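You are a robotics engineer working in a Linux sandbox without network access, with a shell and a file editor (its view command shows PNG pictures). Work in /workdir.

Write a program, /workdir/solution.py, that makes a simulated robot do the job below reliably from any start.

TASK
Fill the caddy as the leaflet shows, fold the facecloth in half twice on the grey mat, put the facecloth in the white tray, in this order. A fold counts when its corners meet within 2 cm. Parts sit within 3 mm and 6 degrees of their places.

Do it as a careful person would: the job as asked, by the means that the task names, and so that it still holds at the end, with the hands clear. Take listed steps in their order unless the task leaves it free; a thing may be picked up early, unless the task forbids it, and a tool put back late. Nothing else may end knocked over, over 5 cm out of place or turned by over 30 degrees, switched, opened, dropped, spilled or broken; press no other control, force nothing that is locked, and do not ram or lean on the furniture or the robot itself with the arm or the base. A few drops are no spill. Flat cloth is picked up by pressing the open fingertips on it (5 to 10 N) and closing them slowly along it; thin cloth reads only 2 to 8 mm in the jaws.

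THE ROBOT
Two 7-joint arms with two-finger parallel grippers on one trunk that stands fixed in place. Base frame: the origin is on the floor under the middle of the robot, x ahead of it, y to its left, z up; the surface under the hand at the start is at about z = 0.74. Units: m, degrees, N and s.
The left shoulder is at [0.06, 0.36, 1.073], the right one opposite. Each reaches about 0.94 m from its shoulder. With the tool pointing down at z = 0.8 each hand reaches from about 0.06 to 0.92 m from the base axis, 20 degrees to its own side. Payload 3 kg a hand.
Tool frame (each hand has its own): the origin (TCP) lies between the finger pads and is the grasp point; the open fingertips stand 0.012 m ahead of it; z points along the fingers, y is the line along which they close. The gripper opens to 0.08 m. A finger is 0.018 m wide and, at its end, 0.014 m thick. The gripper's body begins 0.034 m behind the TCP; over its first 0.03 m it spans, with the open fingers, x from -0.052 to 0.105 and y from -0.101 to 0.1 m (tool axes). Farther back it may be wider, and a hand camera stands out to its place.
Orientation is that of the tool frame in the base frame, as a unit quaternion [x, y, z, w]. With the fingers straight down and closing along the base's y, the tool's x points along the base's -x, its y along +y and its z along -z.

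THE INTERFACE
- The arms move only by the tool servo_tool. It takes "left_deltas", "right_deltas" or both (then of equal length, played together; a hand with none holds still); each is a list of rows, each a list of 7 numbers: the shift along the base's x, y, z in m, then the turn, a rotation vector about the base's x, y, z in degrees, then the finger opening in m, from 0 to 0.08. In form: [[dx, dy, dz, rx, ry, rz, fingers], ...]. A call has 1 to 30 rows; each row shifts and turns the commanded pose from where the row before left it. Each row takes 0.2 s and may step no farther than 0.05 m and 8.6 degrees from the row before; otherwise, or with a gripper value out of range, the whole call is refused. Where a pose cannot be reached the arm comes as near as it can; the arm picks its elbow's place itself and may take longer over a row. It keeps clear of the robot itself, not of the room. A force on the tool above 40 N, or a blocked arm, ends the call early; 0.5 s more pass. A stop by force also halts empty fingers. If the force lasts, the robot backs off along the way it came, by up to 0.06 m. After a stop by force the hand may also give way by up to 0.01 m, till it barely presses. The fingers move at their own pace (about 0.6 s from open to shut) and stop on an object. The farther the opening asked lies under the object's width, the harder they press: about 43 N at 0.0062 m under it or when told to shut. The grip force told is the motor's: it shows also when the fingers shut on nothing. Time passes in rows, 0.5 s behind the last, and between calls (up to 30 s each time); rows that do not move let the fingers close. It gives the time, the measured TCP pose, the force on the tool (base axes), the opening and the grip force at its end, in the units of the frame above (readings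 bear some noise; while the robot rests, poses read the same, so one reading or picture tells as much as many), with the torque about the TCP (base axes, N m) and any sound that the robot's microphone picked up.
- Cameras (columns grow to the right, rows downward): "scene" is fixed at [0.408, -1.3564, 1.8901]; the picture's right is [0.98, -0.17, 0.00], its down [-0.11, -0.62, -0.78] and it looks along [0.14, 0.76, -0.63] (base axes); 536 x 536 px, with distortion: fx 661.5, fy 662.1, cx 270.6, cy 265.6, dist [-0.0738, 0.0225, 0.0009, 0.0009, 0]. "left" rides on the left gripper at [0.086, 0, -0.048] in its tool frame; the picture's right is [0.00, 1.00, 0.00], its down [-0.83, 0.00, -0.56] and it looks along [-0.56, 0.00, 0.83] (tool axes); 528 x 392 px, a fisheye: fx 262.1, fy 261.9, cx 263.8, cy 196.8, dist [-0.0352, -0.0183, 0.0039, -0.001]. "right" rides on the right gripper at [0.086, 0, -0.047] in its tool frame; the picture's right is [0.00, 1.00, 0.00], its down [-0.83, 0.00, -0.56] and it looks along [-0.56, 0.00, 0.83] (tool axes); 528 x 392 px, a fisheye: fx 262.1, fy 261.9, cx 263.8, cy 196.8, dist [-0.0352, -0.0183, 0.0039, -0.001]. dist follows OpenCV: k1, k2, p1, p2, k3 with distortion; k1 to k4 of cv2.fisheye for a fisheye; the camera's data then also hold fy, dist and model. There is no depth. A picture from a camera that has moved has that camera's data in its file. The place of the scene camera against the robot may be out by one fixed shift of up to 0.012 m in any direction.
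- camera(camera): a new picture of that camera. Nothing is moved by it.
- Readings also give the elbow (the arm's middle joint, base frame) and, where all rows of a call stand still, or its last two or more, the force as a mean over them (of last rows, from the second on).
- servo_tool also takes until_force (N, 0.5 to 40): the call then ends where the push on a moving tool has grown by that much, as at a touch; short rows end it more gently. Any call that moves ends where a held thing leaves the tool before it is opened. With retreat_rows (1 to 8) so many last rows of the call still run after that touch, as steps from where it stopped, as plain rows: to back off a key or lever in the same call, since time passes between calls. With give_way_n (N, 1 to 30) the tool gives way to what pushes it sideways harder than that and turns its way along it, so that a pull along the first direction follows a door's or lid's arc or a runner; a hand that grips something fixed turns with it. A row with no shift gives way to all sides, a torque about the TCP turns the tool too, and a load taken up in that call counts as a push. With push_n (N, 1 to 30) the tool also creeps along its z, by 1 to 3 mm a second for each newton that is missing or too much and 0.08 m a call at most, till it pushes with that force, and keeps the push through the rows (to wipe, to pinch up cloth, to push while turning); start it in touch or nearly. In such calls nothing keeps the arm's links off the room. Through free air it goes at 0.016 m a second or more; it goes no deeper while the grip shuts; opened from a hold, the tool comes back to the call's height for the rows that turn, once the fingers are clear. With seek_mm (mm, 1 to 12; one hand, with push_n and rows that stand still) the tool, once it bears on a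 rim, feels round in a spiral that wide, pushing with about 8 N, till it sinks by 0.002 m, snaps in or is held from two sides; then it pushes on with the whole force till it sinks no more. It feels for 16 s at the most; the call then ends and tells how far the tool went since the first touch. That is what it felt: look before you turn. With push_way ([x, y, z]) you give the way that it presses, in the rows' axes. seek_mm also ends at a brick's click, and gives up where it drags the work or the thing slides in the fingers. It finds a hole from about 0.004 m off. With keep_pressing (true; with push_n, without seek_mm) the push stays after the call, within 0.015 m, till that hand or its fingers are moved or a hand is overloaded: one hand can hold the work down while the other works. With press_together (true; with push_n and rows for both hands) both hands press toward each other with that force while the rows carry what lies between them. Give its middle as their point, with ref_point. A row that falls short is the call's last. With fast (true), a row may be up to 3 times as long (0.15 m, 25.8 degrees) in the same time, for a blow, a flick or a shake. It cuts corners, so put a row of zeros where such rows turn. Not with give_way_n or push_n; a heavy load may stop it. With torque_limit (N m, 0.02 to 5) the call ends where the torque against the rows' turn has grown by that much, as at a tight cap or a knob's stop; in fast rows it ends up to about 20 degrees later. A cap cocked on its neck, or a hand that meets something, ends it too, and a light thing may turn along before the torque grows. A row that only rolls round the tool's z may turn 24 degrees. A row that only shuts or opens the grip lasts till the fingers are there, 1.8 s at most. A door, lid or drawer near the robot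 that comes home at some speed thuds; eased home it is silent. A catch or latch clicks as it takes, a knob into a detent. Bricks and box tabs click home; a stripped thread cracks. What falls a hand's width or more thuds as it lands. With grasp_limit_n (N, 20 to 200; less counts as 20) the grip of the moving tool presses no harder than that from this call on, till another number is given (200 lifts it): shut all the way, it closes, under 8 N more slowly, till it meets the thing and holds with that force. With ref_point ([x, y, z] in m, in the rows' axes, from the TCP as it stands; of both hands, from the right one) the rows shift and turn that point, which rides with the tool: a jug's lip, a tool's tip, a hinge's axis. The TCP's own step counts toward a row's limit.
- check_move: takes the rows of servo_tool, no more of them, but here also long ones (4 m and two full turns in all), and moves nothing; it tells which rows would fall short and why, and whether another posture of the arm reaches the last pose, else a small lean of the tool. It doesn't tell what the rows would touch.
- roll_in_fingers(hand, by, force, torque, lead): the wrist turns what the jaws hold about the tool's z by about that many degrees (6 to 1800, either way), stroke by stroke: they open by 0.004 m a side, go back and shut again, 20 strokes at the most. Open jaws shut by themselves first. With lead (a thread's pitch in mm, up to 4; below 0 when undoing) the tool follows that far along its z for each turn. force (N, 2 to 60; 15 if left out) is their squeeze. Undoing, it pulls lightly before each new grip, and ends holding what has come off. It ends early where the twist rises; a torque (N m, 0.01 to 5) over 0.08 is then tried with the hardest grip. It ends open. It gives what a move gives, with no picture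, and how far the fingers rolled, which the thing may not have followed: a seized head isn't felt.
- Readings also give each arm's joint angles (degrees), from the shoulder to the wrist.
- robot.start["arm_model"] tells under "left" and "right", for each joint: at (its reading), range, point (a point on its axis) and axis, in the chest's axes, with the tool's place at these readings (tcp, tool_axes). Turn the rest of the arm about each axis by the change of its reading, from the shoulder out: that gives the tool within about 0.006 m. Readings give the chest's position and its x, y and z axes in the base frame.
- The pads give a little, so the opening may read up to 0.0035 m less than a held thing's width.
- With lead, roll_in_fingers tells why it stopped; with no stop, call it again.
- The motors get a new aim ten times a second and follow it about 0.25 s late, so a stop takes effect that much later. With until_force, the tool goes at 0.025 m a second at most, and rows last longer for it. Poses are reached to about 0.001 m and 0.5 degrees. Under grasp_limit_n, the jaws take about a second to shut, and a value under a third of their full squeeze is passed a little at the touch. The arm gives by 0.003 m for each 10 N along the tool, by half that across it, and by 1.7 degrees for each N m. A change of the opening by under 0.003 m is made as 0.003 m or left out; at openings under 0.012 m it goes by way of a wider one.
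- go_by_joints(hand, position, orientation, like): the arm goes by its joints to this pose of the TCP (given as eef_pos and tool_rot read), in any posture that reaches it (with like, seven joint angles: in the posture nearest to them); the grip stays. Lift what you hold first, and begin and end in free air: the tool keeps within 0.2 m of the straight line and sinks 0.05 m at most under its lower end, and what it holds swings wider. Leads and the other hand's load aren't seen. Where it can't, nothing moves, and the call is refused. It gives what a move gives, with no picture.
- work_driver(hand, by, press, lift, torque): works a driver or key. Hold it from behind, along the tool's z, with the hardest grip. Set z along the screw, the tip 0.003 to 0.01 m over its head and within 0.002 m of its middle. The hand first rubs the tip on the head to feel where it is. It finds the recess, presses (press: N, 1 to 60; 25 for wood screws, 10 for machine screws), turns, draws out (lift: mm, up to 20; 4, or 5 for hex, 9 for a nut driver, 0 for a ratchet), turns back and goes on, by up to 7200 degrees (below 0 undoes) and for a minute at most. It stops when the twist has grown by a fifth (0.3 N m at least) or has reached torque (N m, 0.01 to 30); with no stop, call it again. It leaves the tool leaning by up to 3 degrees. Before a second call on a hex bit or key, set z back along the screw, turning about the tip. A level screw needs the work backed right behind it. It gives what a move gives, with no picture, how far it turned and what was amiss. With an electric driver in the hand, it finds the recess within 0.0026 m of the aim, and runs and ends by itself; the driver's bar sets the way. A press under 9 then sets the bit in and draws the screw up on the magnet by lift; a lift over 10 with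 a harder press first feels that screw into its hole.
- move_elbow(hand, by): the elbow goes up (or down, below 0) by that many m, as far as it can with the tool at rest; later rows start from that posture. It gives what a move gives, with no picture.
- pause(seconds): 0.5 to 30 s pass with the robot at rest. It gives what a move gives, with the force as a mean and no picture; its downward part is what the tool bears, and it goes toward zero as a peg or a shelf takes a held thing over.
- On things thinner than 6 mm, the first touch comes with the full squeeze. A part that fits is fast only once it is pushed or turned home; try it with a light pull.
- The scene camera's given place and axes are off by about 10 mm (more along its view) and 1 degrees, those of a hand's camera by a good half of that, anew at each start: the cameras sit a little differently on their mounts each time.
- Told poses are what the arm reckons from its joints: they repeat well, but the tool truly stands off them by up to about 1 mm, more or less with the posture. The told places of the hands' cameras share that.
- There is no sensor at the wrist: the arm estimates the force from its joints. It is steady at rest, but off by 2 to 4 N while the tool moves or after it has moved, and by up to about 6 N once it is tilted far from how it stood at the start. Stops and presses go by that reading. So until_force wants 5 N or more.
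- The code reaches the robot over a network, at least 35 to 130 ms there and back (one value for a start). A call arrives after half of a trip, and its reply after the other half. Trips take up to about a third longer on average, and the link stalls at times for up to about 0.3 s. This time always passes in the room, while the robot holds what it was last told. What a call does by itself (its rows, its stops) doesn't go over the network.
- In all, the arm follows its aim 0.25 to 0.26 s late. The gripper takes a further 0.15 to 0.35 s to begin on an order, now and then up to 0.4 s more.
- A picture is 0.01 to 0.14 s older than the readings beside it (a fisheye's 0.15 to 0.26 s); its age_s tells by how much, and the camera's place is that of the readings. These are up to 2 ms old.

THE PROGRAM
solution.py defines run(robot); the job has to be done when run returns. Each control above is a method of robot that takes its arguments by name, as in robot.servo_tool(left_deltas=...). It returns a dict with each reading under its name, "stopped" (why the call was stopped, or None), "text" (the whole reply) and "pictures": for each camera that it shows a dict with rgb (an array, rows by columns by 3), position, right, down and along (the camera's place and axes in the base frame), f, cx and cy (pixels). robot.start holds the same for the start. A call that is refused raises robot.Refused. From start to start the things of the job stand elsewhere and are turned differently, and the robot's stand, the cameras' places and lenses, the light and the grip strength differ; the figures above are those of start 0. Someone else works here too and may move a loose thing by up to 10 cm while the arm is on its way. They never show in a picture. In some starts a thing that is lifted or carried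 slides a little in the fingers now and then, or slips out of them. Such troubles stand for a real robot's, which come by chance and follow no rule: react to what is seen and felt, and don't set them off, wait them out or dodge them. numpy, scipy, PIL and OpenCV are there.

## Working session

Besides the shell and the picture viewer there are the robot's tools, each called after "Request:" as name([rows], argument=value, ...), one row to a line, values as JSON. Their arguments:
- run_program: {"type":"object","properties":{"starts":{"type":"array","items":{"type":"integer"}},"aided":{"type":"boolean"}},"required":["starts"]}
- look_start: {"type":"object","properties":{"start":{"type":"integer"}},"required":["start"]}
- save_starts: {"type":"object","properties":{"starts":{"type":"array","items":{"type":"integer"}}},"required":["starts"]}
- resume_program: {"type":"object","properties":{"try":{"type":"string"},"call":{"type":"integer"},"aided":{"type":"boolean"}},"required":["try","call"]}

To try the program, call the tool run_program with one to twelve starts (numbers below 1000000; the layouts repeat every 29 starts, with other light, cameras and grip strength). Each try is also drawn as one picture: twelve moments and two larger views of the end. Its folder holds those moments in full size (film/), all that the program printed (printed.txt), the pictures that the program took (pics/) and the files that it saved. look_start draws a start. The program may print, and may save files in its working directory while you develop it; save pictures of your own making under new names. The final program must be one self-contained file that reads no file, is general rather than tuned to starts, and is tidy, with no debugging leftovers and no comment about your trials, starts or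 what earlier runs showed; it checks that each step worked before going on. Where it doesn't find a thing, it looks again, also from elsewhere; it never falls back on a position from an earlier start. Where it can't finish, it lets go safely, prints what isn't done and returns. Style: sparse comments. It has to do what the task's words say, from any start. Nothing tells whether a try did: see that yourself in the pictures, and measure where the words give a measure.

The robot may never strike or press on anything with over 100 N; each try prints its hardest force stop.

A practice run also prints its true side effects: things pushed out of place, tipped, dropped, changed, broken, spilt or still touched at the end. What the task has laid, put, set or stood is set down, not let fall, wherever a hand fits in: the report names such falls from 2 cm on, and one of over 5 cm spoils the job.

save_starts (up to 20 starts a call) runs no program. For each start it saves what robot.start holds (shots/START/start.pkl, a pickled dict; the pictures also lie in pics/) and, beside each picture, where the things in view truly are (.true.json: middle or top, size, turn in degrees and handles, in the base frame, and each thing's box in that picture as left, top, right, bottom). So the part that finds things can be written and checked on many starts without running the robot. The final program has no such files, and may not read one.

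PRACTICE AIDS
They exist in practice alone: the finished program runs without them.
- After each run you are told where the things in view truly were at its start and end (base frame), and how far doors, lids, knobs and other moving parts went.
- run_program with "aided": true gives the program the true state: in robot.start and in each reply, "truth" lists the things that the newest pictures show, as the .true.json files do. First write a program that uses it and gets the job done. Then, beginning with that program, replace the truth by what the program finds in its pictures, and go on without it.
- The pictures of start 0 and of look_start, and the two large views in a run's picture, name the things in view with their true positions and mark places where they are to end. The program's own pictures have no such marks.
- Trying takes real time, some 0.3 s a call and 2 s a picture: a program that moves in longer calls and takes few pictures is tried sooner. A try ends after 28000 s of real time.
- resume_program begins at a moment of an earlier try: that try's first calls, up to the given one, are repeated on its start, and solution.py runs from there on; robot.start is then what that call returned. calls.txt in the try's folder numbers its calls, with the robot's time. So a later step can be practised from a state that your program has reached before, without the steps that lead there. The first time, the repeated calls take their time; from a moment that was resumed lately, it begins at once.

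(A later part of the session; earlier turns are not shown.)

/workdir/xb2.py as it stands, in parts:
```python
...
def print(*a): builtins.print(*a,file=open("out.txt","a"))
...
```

Request:
run_program(starts=[264,266,268,270,277,280,285,286], aided=true)

```text
start 264: the program ran to its end; ended at 199 s after 91 calls; force stops 0; side effects: none; picture: runs/087_start264/film.png
truly, at the start (base frame, m): manicure caddy middle [0.776, 0.211, 0.752], turned -96.0 degrees; hand mist bottle middle [0.568, 0.383, 0.783], turned 156.0 degrees; cotton pad jar middle [0.571, 0.227, 0.765], turned 38.0 degrees; buffer block middle [0.747, 0.382, 0.782], turned 96.0 degrees; hand balm tub middle [0.645, 0.261, 0.766], turned 168.0 degrees; finger bowl middle [0.561, 0.314, 0.757], turned -100.0 degrees; cuticle oil dropper middle [0.657, 0.135, 0.775], turned 173.0 degrees; scrubbing brush middle [0.562, 0.109, 0.752], turned -53.0 degrees; wooden jar lid middle [0.581, -0.396, 0.753], turned -5.0 degrees; facecloth middle [0.739, -0.105, 0.743], its own corners [[0.591, 0.05, 0.743], [0.594, -0.252, 0.743], [0.878, -0.254, 0.743], [0.874, 0.047, 0.744]], 100% lying open; grey mat top [0.695, -0.11, 0.74], turned -90.0 degrees; tray top [0.822, -0.437, 0.744], turned -79.0 degrees; white tray middle [0.822, -0.437, 0.755], turned -79.0 degrees
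truly, at the end (base frame, m): manicure caddy middle [0.776, 0.211, 0.752], turned -96.0 degrees; hand mist bottle middle [0.568, 0.383, 0.783], turned 156.0 degrees; cotton pad jar middle [0.571, 0.227, 0.765], turned 38.0 degrees; buffer block middle [0.747, 0.382, 0.782], turned 96.0 degrees; hand balm tub middle [0.645, 0.261, 0.766], turned 168.0 degrees; finger bowl middle [0.561, 0.314, 0.757], turned -100.0 degrees; cuticle oil dropper middle [0.657, 0.135, 0.775], turned 173.0 degrees; scrubbing brush middle [0.562, 0.109, 0.752], turned -53.0 degrees; wooden jar lid middle [0.581, -0.396, 0.753], turned -5.0 degrees; facecloth middle [0.818, -0.434, 0.756], its own corners [[0.721, -0.383, 0.753], [0.738, -0.377, 0.763], [0.752, -0.394, 0.765], [0.732, -0.383, 0.747]], 27% lying open; grey mat top [0.695, -0.11, 0.74], turned -90.0 degrees; tray top [0.822, -0.437, 0.744], turned -79.0 degrees; white tray middle [0.822, -0.437, 0.755], turned -79.0 degrees

start 266: the program ran to its end; ended at 198 s after 91 calls; force stops 0; side effects: none; picture: runs/087_start266/film.png
truly, at the start (base frame, m): manicure caddy middle [0.818, 0.366, 0.752], turned -85.0 degrees; hand mist bottle middle [0.643, 0.298, 0.783], turned 116.0 degrees; cotton pad jar middle [0.635, 0.431, 0.765], turned -77.0 degrees; buffer block middle [0.594, 0.527, 0.782], turned -106.0 degrees; hand balm tub middle [0.557, 0.369, 0.766], turned -144.0 degrees; finger bowl middle [0.58, 0.612, 0.757], turned 117.0 degrees; cuticle oil dropper middle [0.561, 0.285, 0.775], turned 55.0 degrees; scrubbing brush middle [0.808, 0.573, 0.752], turned -81.0 degrees; wooden jar lid middle [0.584, -0.189, 0.753], turned -175.0 degrees; facecloth middle [0.741, 0.045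, 0.743], its own corners [[0.599, 0.205, 0.743], [0.59, -0.096, 0.743], [0.873, -0.11, 0.743], [0.882, 0.191, 0.744]], 100% lying open; grey mat top [0.695, 0.04, 0.74], turned -90.0 degrees; tray top [0.77, -0.32, 0.744], turned -68.0 degrees
truly, at the end (base frame, m): manicure caddy middle [0.818, 0.366, 0.752], turned -85.0 degrees; hand mist bottle middle [0.643, 0.298, 0.783], turned 116.0 degrees; cotton pad jar middle [0.635, 0.431, 0.765], turned -77.0 degrees; buffer block middle [0.594, 0.527, 0.782], turned -106.0 degrees; hand balm tub middle [0.557, 0.369, 0.766], turned -144.0 degrees; finger bowl middle [0.58, 0.612, 0.757], turned 117.0 degrees; cuticle oil dropper middle [0.561, 0.285, 0.775], turned 55.0 degrees; scrubbing brush middle [0.808, 0.573, 0.752], turned -81.0 degrees; wooden jar lid middle [0.584, -0.189, 0.753], turned -175.0 degrees; facecloth middle [0.761, -0.312, 0.759], its own corners [[0.659, -0.281, 0.753], [0.672, -0.274, 0.76], [0.689, -0.287, 0.767], [0.669, -0.283, 0.747]], 26% lying open; grey mat top [0.695, 0.04, 0.74], turned -90.0 degrees; tray top [0.77, -0.32, 0.744], turned -68.0 degrees; white tray middle [0.77, -0.32, 0.755], turned -68.0 degrees

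start 268: the program ran to its end; ended at 195 s after 91 calls; force stops 0; side effects: none; picture: runs/087_start268/film.png
truly, at the start (base frame, m): manicure caddy middle [0.803, 0.163, 0.752], turned 81.0 degrees; hand mist bottle middle [0.731, 0.386, 0.783], turned -117.0 degrees; cotton pad jar middle [0.666, 0.211, 0.765], turned 91.0 degrees; buffer block middle [0.659, 0.341, 0.782], turned -15.0 degrees; hand balm tub middle [0.634, 0.101, 0.766], turned 119.0 degrees; finger bowl middle [0.569, 0.308, 0.757], turned 112.0 degrees; cuticle oil dropper middle [0.639, 0.275, 0.775], turned -141.0 degrees; scrubbing brush middle [0.569, 0.164, 0.752], turned -78.0 degrees; wooden jar lid middle [0.664, -0.465, 0.753], turned 122.0 degrees; facecloth middle [0.719, -0.202, 0.743], its own corners [[0.572, -0.046, 0.743], [0.573, -0.347, 0.743], [0.856, -0.352, 0.743], [0.856, -0.051, 0.744]], 100% lying open; grey mat top [0.695, -0.16, 0.74], turned -90.0 degrees; tray top [0.84, -0.488, 0.744], turned -106.0 degrees; white tray middle [0.84, -0.488, 0.755], turned -106.0 degrees
truly, at the end (base frame, m): manicure caddy middle [0.803, 0.163, 0.752], turned 81.0 degrees; hand mist bottle middle [0.731, 0.386, 0.783], turned -117.0 degrees; cotton pad jar middle [0.666, 0.211, 0.765], turned 91.0 degrees; buffer block middle [0.659, 0.341, 0.782], turned -15.0 degrees; hand balm tub middle [0.634, 0.101, 0.766], turned 119.0 degrees; finger bowl middle [0.569, 0.308, 0.757], turned 112.0 degrees; cuticle oil dropper middle [0.639, 0.275, 0.775], turned -141.0 degrees; wooden jar lid middle [0.664, -0.465, 0.753], turned 122.0 degrees; facecloth middle [0.836, -0.486, 0.756], its own corners [[0.775, -0.388, 0.753], [0.788, -0.405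, 0.764], [0.795, -0.427, 0.765], [0.783, -0.395, 0.747]], 29% lying open; grey mat top [0.695, -0.16, 0.74], turned -90.0 degrees; tray top [0.84, -0.488, 0.744], turned -106.0 degrees; white tray middle [0.84, -0.488, 0.755], turned -106.0 degrees

start 270: the program ran to its end; ended at 188 s after 90 calls; force stops 0; side effects: none; picture: runs/087_start270/film.png
truly, at the start (base frame, m): manicure caddy middle [0.823, 0.326, 0.752], turned 90.0 degrees; hand mist bottle middle [0.581, 0.398, 0.783], turned 177.0 degrees; cotton pad jar middle [0.674, 0.418, 0.765], turned -111.0 degrees; buffer block middle [0.714, 0.274, 0.782], turned 125.0 degrees; hand balm tub middle [0.787, 0.144, 0.766], turned -58.0 degrees; finger bowl middle [0.676, 0.145, 0.757], turned 105.0 degrees; cuticle oil dropper middle [0.591, 0.186, 0.775], turned -161.0 degrees; scrubbing brush middle [0.592, 0.309, 0.752], turned 111.0 degrees; wooden jar lid middle [0.555, -0.436, 0.753], turned -141.0 degrees; facecloth middle [0.734, -0.079, 0.743], its own corners [[0.598, 0.086, 0.743], [0.578, -0.214, 0.743], [0.861, -0.238, 0.743], [0.88, 0.062, 0.744]], 100% lying open; grey mat top [0.695, -0.06, 0.74], turned -90.0 degrees; tray top [0.739, -0.363, 0.744], turned -74.0 degrees; white tray middle [0.739, -0.363, 0.755], turned -74.0 degrees
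truly, at the end (base frame, m): manicure caddy middle [0.823, 0.326, 0.752], turned 90.0 degrees; hand mist bottle middle [0.581, 0.398, 0.783], turned 177.0 degrees; cotton pad jar middle [0.674, 0.418, 0.765], turned -111.0 degrees; buffer block middle [0.714, 0.274, 0.782], turned 125.0 degrees; hand balm tub middle [0.787, 0.144, 0.766], turned -58.0 degrees; finger bowl middle [0.676, 0.145, 0.757], turned 105.0 degrees; cuticle oil dropper middle [0.591, 0.186, 0.775], turned -161.0 degrees; scrubbing brush middle [0.592, 0.309, 0.752], turned 111.0 degrees; wooden jar lid middle [0.555, -0.436, 0.753], turned -141.0 degrees; facecloth middle [0.736, -0.346, 0.763], its own corners [[0.638, -0.321, 0.752], [0.649, -0.319, 0.763], [0.664, -0.331, 0.767], [0.647, -0.319, 0.747]], 22% lying open; grey mat top [0.695, -0.06, 0.74], turned -90.0 degrees; tray top [0.739, -0.363, 0.744], turned -74.0 degrees; white tray middle [0.739, -0.363, 0.755], turned -74.0 degrees

start 277: the program ran to its end; ended at 192 s after 90 calls; force stops 0; side effects: none; picture: runs/087_start277/film.png
truly, at the start (base frame, m): manicure caddy middle [0.752, 0.221, 0.752], turned 92.0 degrees; hand mist bottle middle [0.841, 0.385, 0.783], turned 78.0 degrees; cotton pad jar middle [0.812, 0.491, 0.765], turned -120.0 degrees; buffer block middle [0.749, 0.4, 0.782], turned 4.0 degrees; hand balm tub middle [0.564, 0.354, 0.766], turned 49.0 degrees; finger bowl middle [0.578, 0.503, 0.757], turned -29.0 degrees; cuticle oil dropper middle [0.62, 0.294, 0.775], turned -128.0 degrees; scrubbing brush middle [0.598, 0.151, 0.752], turned 126.0 degrees; wooden jar lid middle [0.593, -0.416, 0.753], turned -78.0 degrees; facecloth middle [0.707, -0.082,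 0.743], its own corners [[0.543, 0.056, 0.743], [0.579, -0.243, 0.743], [0.861, -0.215, 0.743], [0.826, 0.083, 0.744]], 100% lying open; grey mat top [0.695, -0.06, 0.74], turned -90.0 degrees; tray top [0.788, -0.383, 0.744], turned -72.0 degrees; white tray middle [0.788, -0.383, 0.755], turned -72.0 degrees
truly, at the end (base frame, m): manicure caddy middle [0.752, 0.221, 0.752], turned 92.0 degrees; hand mist bottle middle [0.841, 0.385, 0.783], turned 78.0 degrees; cotton pad jar middle [0.812, 0.491, 0.765], turned -120.0 degrees; buffer block middle [0.749, 0.4, 0.782], turned 4.0 degrees; hand balm tub middle [0.564, 0.354, 0.766], turned 49.0 degrees; finger bowl middle [0.578, 0.503, 0.757], turned -29.0 degrees; cuticle oil dropper middle [0.62, 0.294, 0.775], turned -128.0 degrees; scrubbing brush middle [0.598, 0.151, 0.752], turned 126.0 degrees; wooden jar lid middle [0.593, -0.416, 0.753], turned -78.0 degrees; facecloth middle [0.784, -0.388, 0.756], its own corners [[0.694, -0.33, 0.753], [0.7, -0.338, 0.761], [0.714, -0.351, 0.765], [0.705, -0.335, 0.747]], 28% lying open; grey mat top [0.695, -0.06, 0.74], turned -90.0 degrees; tray top [0.788, -0.383, 0.744], turned -72.0 degrees; white tray middle [0.788, -0.383, 0.755], turned -72.0 degrees

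start 280: the program ran to its end; ended at 190 s after 90 calls; force stops 0; side effects: none; picture: runs/087_start280/film.png
truly, at the start (base frame, m): manicure caddy middle [0.801, 0.151, 0.752], turned -94.0 degrees; hand mist bottle middle [0.829, 0.358, 0.783], turned 142.0 degrees; cotton pad jar middle [0.59, 0.208, 0.765], turned -98.0 degrees; buffer block middle [0.675, 0.191, 0.782], turned -67.0 degrees; hand balm tub middle [0.643, 0.285, 0.766], turned -86.0 degrees; finger bowl middle [0.515, 0.296, 0.757], turned 120.0 degrees; cuticle oil dropper middle [0.714, 0.328, 0.775], turned 121.0 degrees; scrubbing brush middle [0.621, 0.051, 0.752], turned -73.0 degrees; wooden jar lid middle [0.615, -0.397, 0.753], turned 50.0 degrees; facecloth middle [0.713, -0.152, 0.743], its own corners [[0.592, 0.024, 0.743], [0.547, -0.273, 0.743], [0.826, -0.321, 0.743], [0.87, -0.023, 0.744]], 100% lying open; grey mat top [0.695, -0.16, 0.74], turned -90.0 degrees; tray top [0.792, -0.474, 0.744], turned -102.0 degrees
truly, at the end (base frame, m): manicure caddy middle [0.801, 0.151, 0.752], turned -94.0 degrees; hand mist bottle middle [0.829, 0.358, 0.783], turned 142.0 degrees; cotton pad jar middle [0.59, 0.208, 0.765], turned -98.0 degrees; buffer block middle [0.675, 0.191, 0.782], turned -67.0 degrees; hand balm tub middle [0.643, 0.285, 0.766], turned -86.0 degrees; finger bowl middle [0.515, 0.296, 0.757], turned 120.0 degrees; cuticle oil dropper middle [0.714, 0.328, 0.775], turned 121.0 degrees; scrubbing brush middle [0.621, 0.051, 0.752], turned -72.0 degrees; wooden jar lid middle [0.615, -0.397, 0.753], turned 50.0 degrees; facecloth middle [0.786, -0.469, 0.756], its own corners [[0.717, -0.384, 0.753], [0.735, -0.387,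 0.761], [0.734, -0.405, 0.771], [0.724, -0.392, 0.747]], 27% lying open; grey mat top [0.695, -0.16, 0.74], turned -90.0 degrees; tray top [0.792, -0.474, 0.744], turned -102.0 degrees; white tray middle [0.792, -0.474, 0.755], turned -102.0 degrees

start 285: the program ran to its end; ended at 190 s after 90 calls; force stops 0; side effects: none; picture: runs/087_start285/film.png
truly, at the start (base frame, m): manicure caddy middle [0.789, 0.262, 0.752], turned -85.0 degrees; hand mist bottle middle [0.596, 0.359, 0.783], turned -112.0 degrees; cotton pad jar middle [0.663, 0.27, 0.765], turned -13.0 degrees; buffer block middle [0.675, 0.187, 0.782], turned -11.0 degrees; hand balm tub middle [0.564, 0.215, 0.766], turned -46.0 degrees; finger bowl middle [0.746, 0.45, 0.757], turned -36.0 degrees; cuticle oil dropper middle [0.542, 0.35, 0.775], turned -130.0 degrees; scrubbing brush middle [0.635, 0.107, 0.752], turned 130.0 degrees; wooden jar lid middle [0.54, -0.427, 0.753], turned -79.0 degrees; facecloth middle [0.716, -0.131, 0.743], its own corners [[0.558, 0.013, 0.743], [0.581, -0.287, 0.743], [0.864, -0.271, 0.743], [0.841, 0.029, 0.744]], 100% lying open; grey mat top [0.695, -0.11, 0.74], turned -90.0 degrees; tray top [0.709, -0.396, 0.744], turned -90.0 degrees; white tray middle [0.709, -0.396, 0.755], turned -90.0 degrees
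truly, at the end (base frame, m): manicure caddy middle [0.789, 0.262, 0.752], turned -85.0 degrees; hand mist bottle middle [0.596, 0.359, 0.783], turned -112.0 degrees; cotton pad jar middle [0.663, 0.27, 0.765], turned -13.0 degrees; buffer block middle [0.675, 0.187, 0.782], turned -11.0 degrees; hand balm tub middle [0.564, 0.215, 0.766], turned -46.0 degrees; finger bowl middle [0.746, 0.45, 0.757], turned -36.0 degrees; cuticle oil dropper middle [0.542, 0.35, 0.775], turned -130.0 degrees; scrubbing brush middle [0.635, 0.107, 0.752], turned 130.0 degrees; wooden jar lid middle [0.54, -0.427, 0.753], turned -79.0 degrees; facecloth middle [0.706, -0.392, 0.756], its own corners [[0.626, -0.326, 0.753], [0.634, -0.32, 0.76], [0.64, -0.341, 0.775], [0.635, -0.329, 0.747]], 27% lying open; grey mat top [0.695, -0.11, 0.74], turned -90.0 degrees; tray top [0.709, -0.396, 0.744], turned -90.0 degrees; white tray middle [0.709, -0.396, 0.755], turned -90.0 degrees

start 286: the program ran to its end; ended at 191 s after 90 calls; force stops 0; side effects: none; picture: runs/087_start286/film.png
truly, at the start (base frame, m): manicure caddy middle [0.776, 0.332, 0.752], turned -97.0 degrees; hand mist bottle middle [0.64, 0.391, 0.783], turned 154.0 degrees; cotton pad jar middle [0.832, 0.083, 0.765], turned 73.0 degrees; buffer block middle [0.632, 0.154, 0.782], turned 178.0 degrees; hand balm tub middle [0.56, 0.09, 0.766], turned -67.0 degrees; finger bowl middle [0.567, 0.406, 0.757], turned 118.0 degrees; cuticle oil dropper middle [0.582, 0.29, 0.775], turned 141.0 degrees; scrubbing brush middle [0.586, 0.219, 0.752], turned -179.0 degrees; wooden jar lid middle [0.539, -0.348, 0.753], turned -177.0 degrees; facecloth middle [0.675, -0.118, 0.743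], its own corners [[0.522, 0.032, 0.743], [0.535, -0.269, 0.743], [0.819, -0.262, 0.743], [0.805, 0.038, 0.744]], 100% lying open; grey mat top [0.695, -0.11, 0.74], turned -90.0 degrees; tray top [0.731, -0.43, 0.744], turned -77.0 degrees; white tray middle [0.731, -0.43, 0.755], turned -77.0 degrees
truly, at the end (base frame, m): manicure caddy middle [0.776, 0.332, 0.752], turned -97.0 degrees; hand mist bottle middle [0.64, 0.391, 0.783], turned 154.0 degrees; cotton pad jar middle [0.832, 0.083, 0.765], turned 73.0 degrees; buffer block middle [0.632, 0.154, 0.782], turned 178.0 degrees; hand balm tub middle [0.56, 0.09, 0.766], turned -67.0 degrees; finger bowl middle [0.567, 0.406, 0.757], turned 118.0 degrees; cuticle oil dropper middle [0.582, 0.29, 0.775], turned 141.0 degrees; scrubbing brush middle [0.586, 0.219, 0.752], turned -179.0 degrees; wooden jar lid middle [0.539, -0.348, 0.753], turned -177.0 degrees; facecloth middle [0.726, -0.411, 0.762], its own corners [[0.641, -0.376, 0.752], [0.63, -0.387, 0.76], [0.64, -0.398, 0.764], [0.649, -0.378, 0.747]], 24% lying open; grey mat top [0.695, -0.11, 0.74], turned -90.0 degrees; tray top [0.731, -0.43, 0.744], turned -77.0 degrees; white tray middle [0.731, -0.43, 0.755], turned -77.0 degrees
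```

```bash
cd /workdir; cat > tt.sh <<'E'
python3 sd.py $1; sed -i "s/4 if f=='1' else 6/4 if f=='1' else 8/" t44.py; python3 t44.py $1 2; cp v/m.png v/a.png; python3 t44.py $1 t && python3 -c "
import cv2,numpy as np
a,b=cv2.imread('v/a.png'),cv2.imread('v/m.png'); w=max(a.shape[1],b.shape[1])
m=np.vstack([np.pad(x,((0,0),(0,w-x.shape[1]),(0,0))) for x in (a,b)]); cv2.imwrite('v/m.png',cv2.resize(m,None,fx=min(1,1400/w),fy=min(1,1400/w),interpolation=cv2.INTER_AREA))"; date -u
E
sh tt.sh 87
```

```text
264  L-16,5 R-6,3 op7.0 =(-16,3)(-14,-3)(-3,-22)M28 t81 =(-15,4)(-18,-2)(-8,-21)M26 t80 op9.5
    TRAY(-1,4) =(-11,3)(7,4)(16,-16)M33 t75
266 dx:.05,tw:45,bl:-.006 L-12,5 R-5,5 op6.0 =(-12,5)(-12,-2)(-4,-24)M30 t87 =(-11,5)(-14,-2)(-8,-23)M28 t84 op10.6
    TRAY(-8,10) =(-8,6)(7,7)(16,-12)M31 t82
268 tw:0,amp:.06 L-47,6 R-7,3 op6.3 =(-46,7)(-45,-7)(-34,-27)M47 t81 =(-41,7)(-44,-8)(-36,-28)M46 t80 op10.4
    TRAY(1,4) =(-9,6)(6,-9)(17,-30)M44 t76
270 amp:.07,bl:-.006,cy:.045 L-13,5 R-5,5 op7.4 =(-13,5)(-10,-5)(-2,-25)M32 t77 =(-14,4)(-15,-5)(-5,-24)M29 t76 op9.1
    TRAY(7,21) =(-9,2)(2,-1)(10,-18)M28 t92
277 dx:.05,amp:.07,cy:.0 L-17,5 R-5,3 op4.8 =(-16,4)(-18,-9)(-7,-26)M32 t88 =(-18,5)(-22,-8)(-11,-23)M29 t83 op9.2
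    TRAY(3,-3) =(-9,8)(-6,-2)(5,-18)M29 t78
280 dx:.03,tw:20,bl:-.006,br:0 L-14,4 R-6,5 op8.3 =(-14,3)(-12,-4)(-4,-19)M24 t73 =(-17,4)(-18,-3)(-13,-18)M22 t74 op9.9
    TRAY(0,10) =(-7,8)(11,5)(10,-13)M27 t76
285 dx:.05,tw:30,sw:.04,il:.01,ir:.01 L-14,4 R-8,4 op6.8 =(-14,3)(-12,6)(-5,-16)M23 t74 =(-17,4)(-17,7)(-14,-14)M21 t74 op9.5
    TRAY(2,6) =(-9,4)(0,9)(4,-12)M22 t75
286 dx:.04,tw:45,amp:.12,il:.01,ir:.01,cy:.045 L-11,5 R-6,5 op9.0 =(-11,5)(-30,-7)(-25,-20)M32 t75 =(-11,5)(-33,-8)(-26,-20)M34 t74 op9.7
    TRAY(-1,24) =(-6,5)(-21,0)(-17,-14)M22 t88
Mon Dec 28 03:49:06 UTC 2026
```

View /workdir/v/m.png

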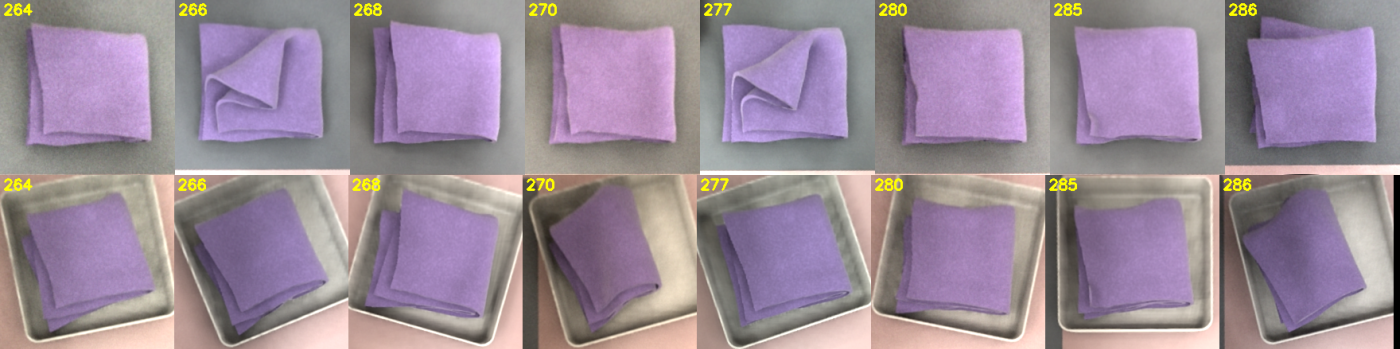

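```bash
cd /workdir; cat > sp.py <<'E'
import glob,sys,numpy as np
for d in sorted(glob.glob(f'runs/{int(sys.argv[1]):03d}_*'),key=lambda d:int(d.split('start')[1])):
    o=d.split('start')[1]
    for l in open(d+'/out.txt'):
        w=l.split()
        if len(w)>3 and w[1]=='%%' and w[3]==sys.argv[2] and w[2] in sys.argv[3].split(','):
            c=np.array(eval(l[l.index('[['):l.index(']]')+2])); m=c-c[3]
            o+=' %s[%d,%d,%d]'%(w[2],*c[3])+''.join('(%d,%d,%d)'%tuple(x) for x in m[:3])
        if len(w)>1 and w[1]=='joints' and len(sys.argv)>4: o+=' J'+str([round(x) for x in eval(l[l.index('['):])][3:]).replace(' ','')
    print(o)
E
python3 sp.py 87 2 clamp,half,laid j
```

```text
264 clamp[-7,52,-12](-15,4,2)(-17,-1,17)(-2,-22,25) J[114,-15,49,-48] half[-20,47,-15](-5,7,17)(7,4,34)(21,-17,30) J[100,-18,-11,-102] laid[-29,39,-13](0,12,20)(19,11,36)(33,-10,28)
266 clamp[-8,49,-9](-11,7,7)(-12,0,17)(-2,-24,25) J[89,-19,59,-37] half[-20,42,-13](1,11,19)(11,7,33)(22,-18,31) J[114,-14,-17,-110] laid[-24,42,-8](4,10,18)(19,6,30)(30,-18,25)
268 clamp[21,50,-7](-44,8,-6)(-46,-8,16)(-34,-27,18) J[120,-12,46,-55] half[-14,35,-37](-20,16,31)(-1,7,59)(10,-12,51) J[90,-31,-9,-45] laid[-17,38,-35](-15,16,39)(8,4,60)(16,-15,49)
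270 clamp[-6,31,-7](-12,5,8)(-9,-8,23)(-3,-23,12) J[103,-17,54,-42] half[-11,28,-5](1,7,13)(7,-5,24)(7,-21,14) J[123,-10,-25,-102] laid[-12,28,-2](2,7,13)(13,-5,22)(10,-21,11)
277 clamp[1,77,-17](-18,4,6)(-21,-8,16)(-9,-24,27) J[110,-14,50,-47] half[-42,32,-44](-1,31,25)(17,32,39)(43,22,53) J[108,-11,-12,-119] laid[-21,69,-29](0,11,28)(7,1,36)(22,-16,40)
280 clamp[-6,51,-15](-14,5,5)(-12,-1,22)(-6,-18,29) J[120,-11,47,-55] half[-18,46,-14](-6,8,13)(5,3,27)(17,-14,32) J[105,-21,-18,-58] laid[-23,46,-11](-2,6,19)(14,3,28)(27,-14,30)
285 clamp[-6,44,-14](-14,4,5)(-12,8,18)(-4,-14,34) J[113,-15,49,-48] half[-22,36,-13](-2,9,11)(8,17,22)(23,-6,34) J[126,-15,-32,-72] laid[-23,38,-8](-1,7,13)(10,15,19)(31,-10,29)
286 clamp[6,38,-9](-11,5,5)(-34,-7,14)(-27,-20,14) J[111,-14,51,-48] half[-6,35,-16](1,8,10)(-16,-3,31)(-10,-16,30) J[124,-2,-23,-120] laid[-10,36,-15](1,7,12)(-5,-4,36)(-1,-16,33)
```

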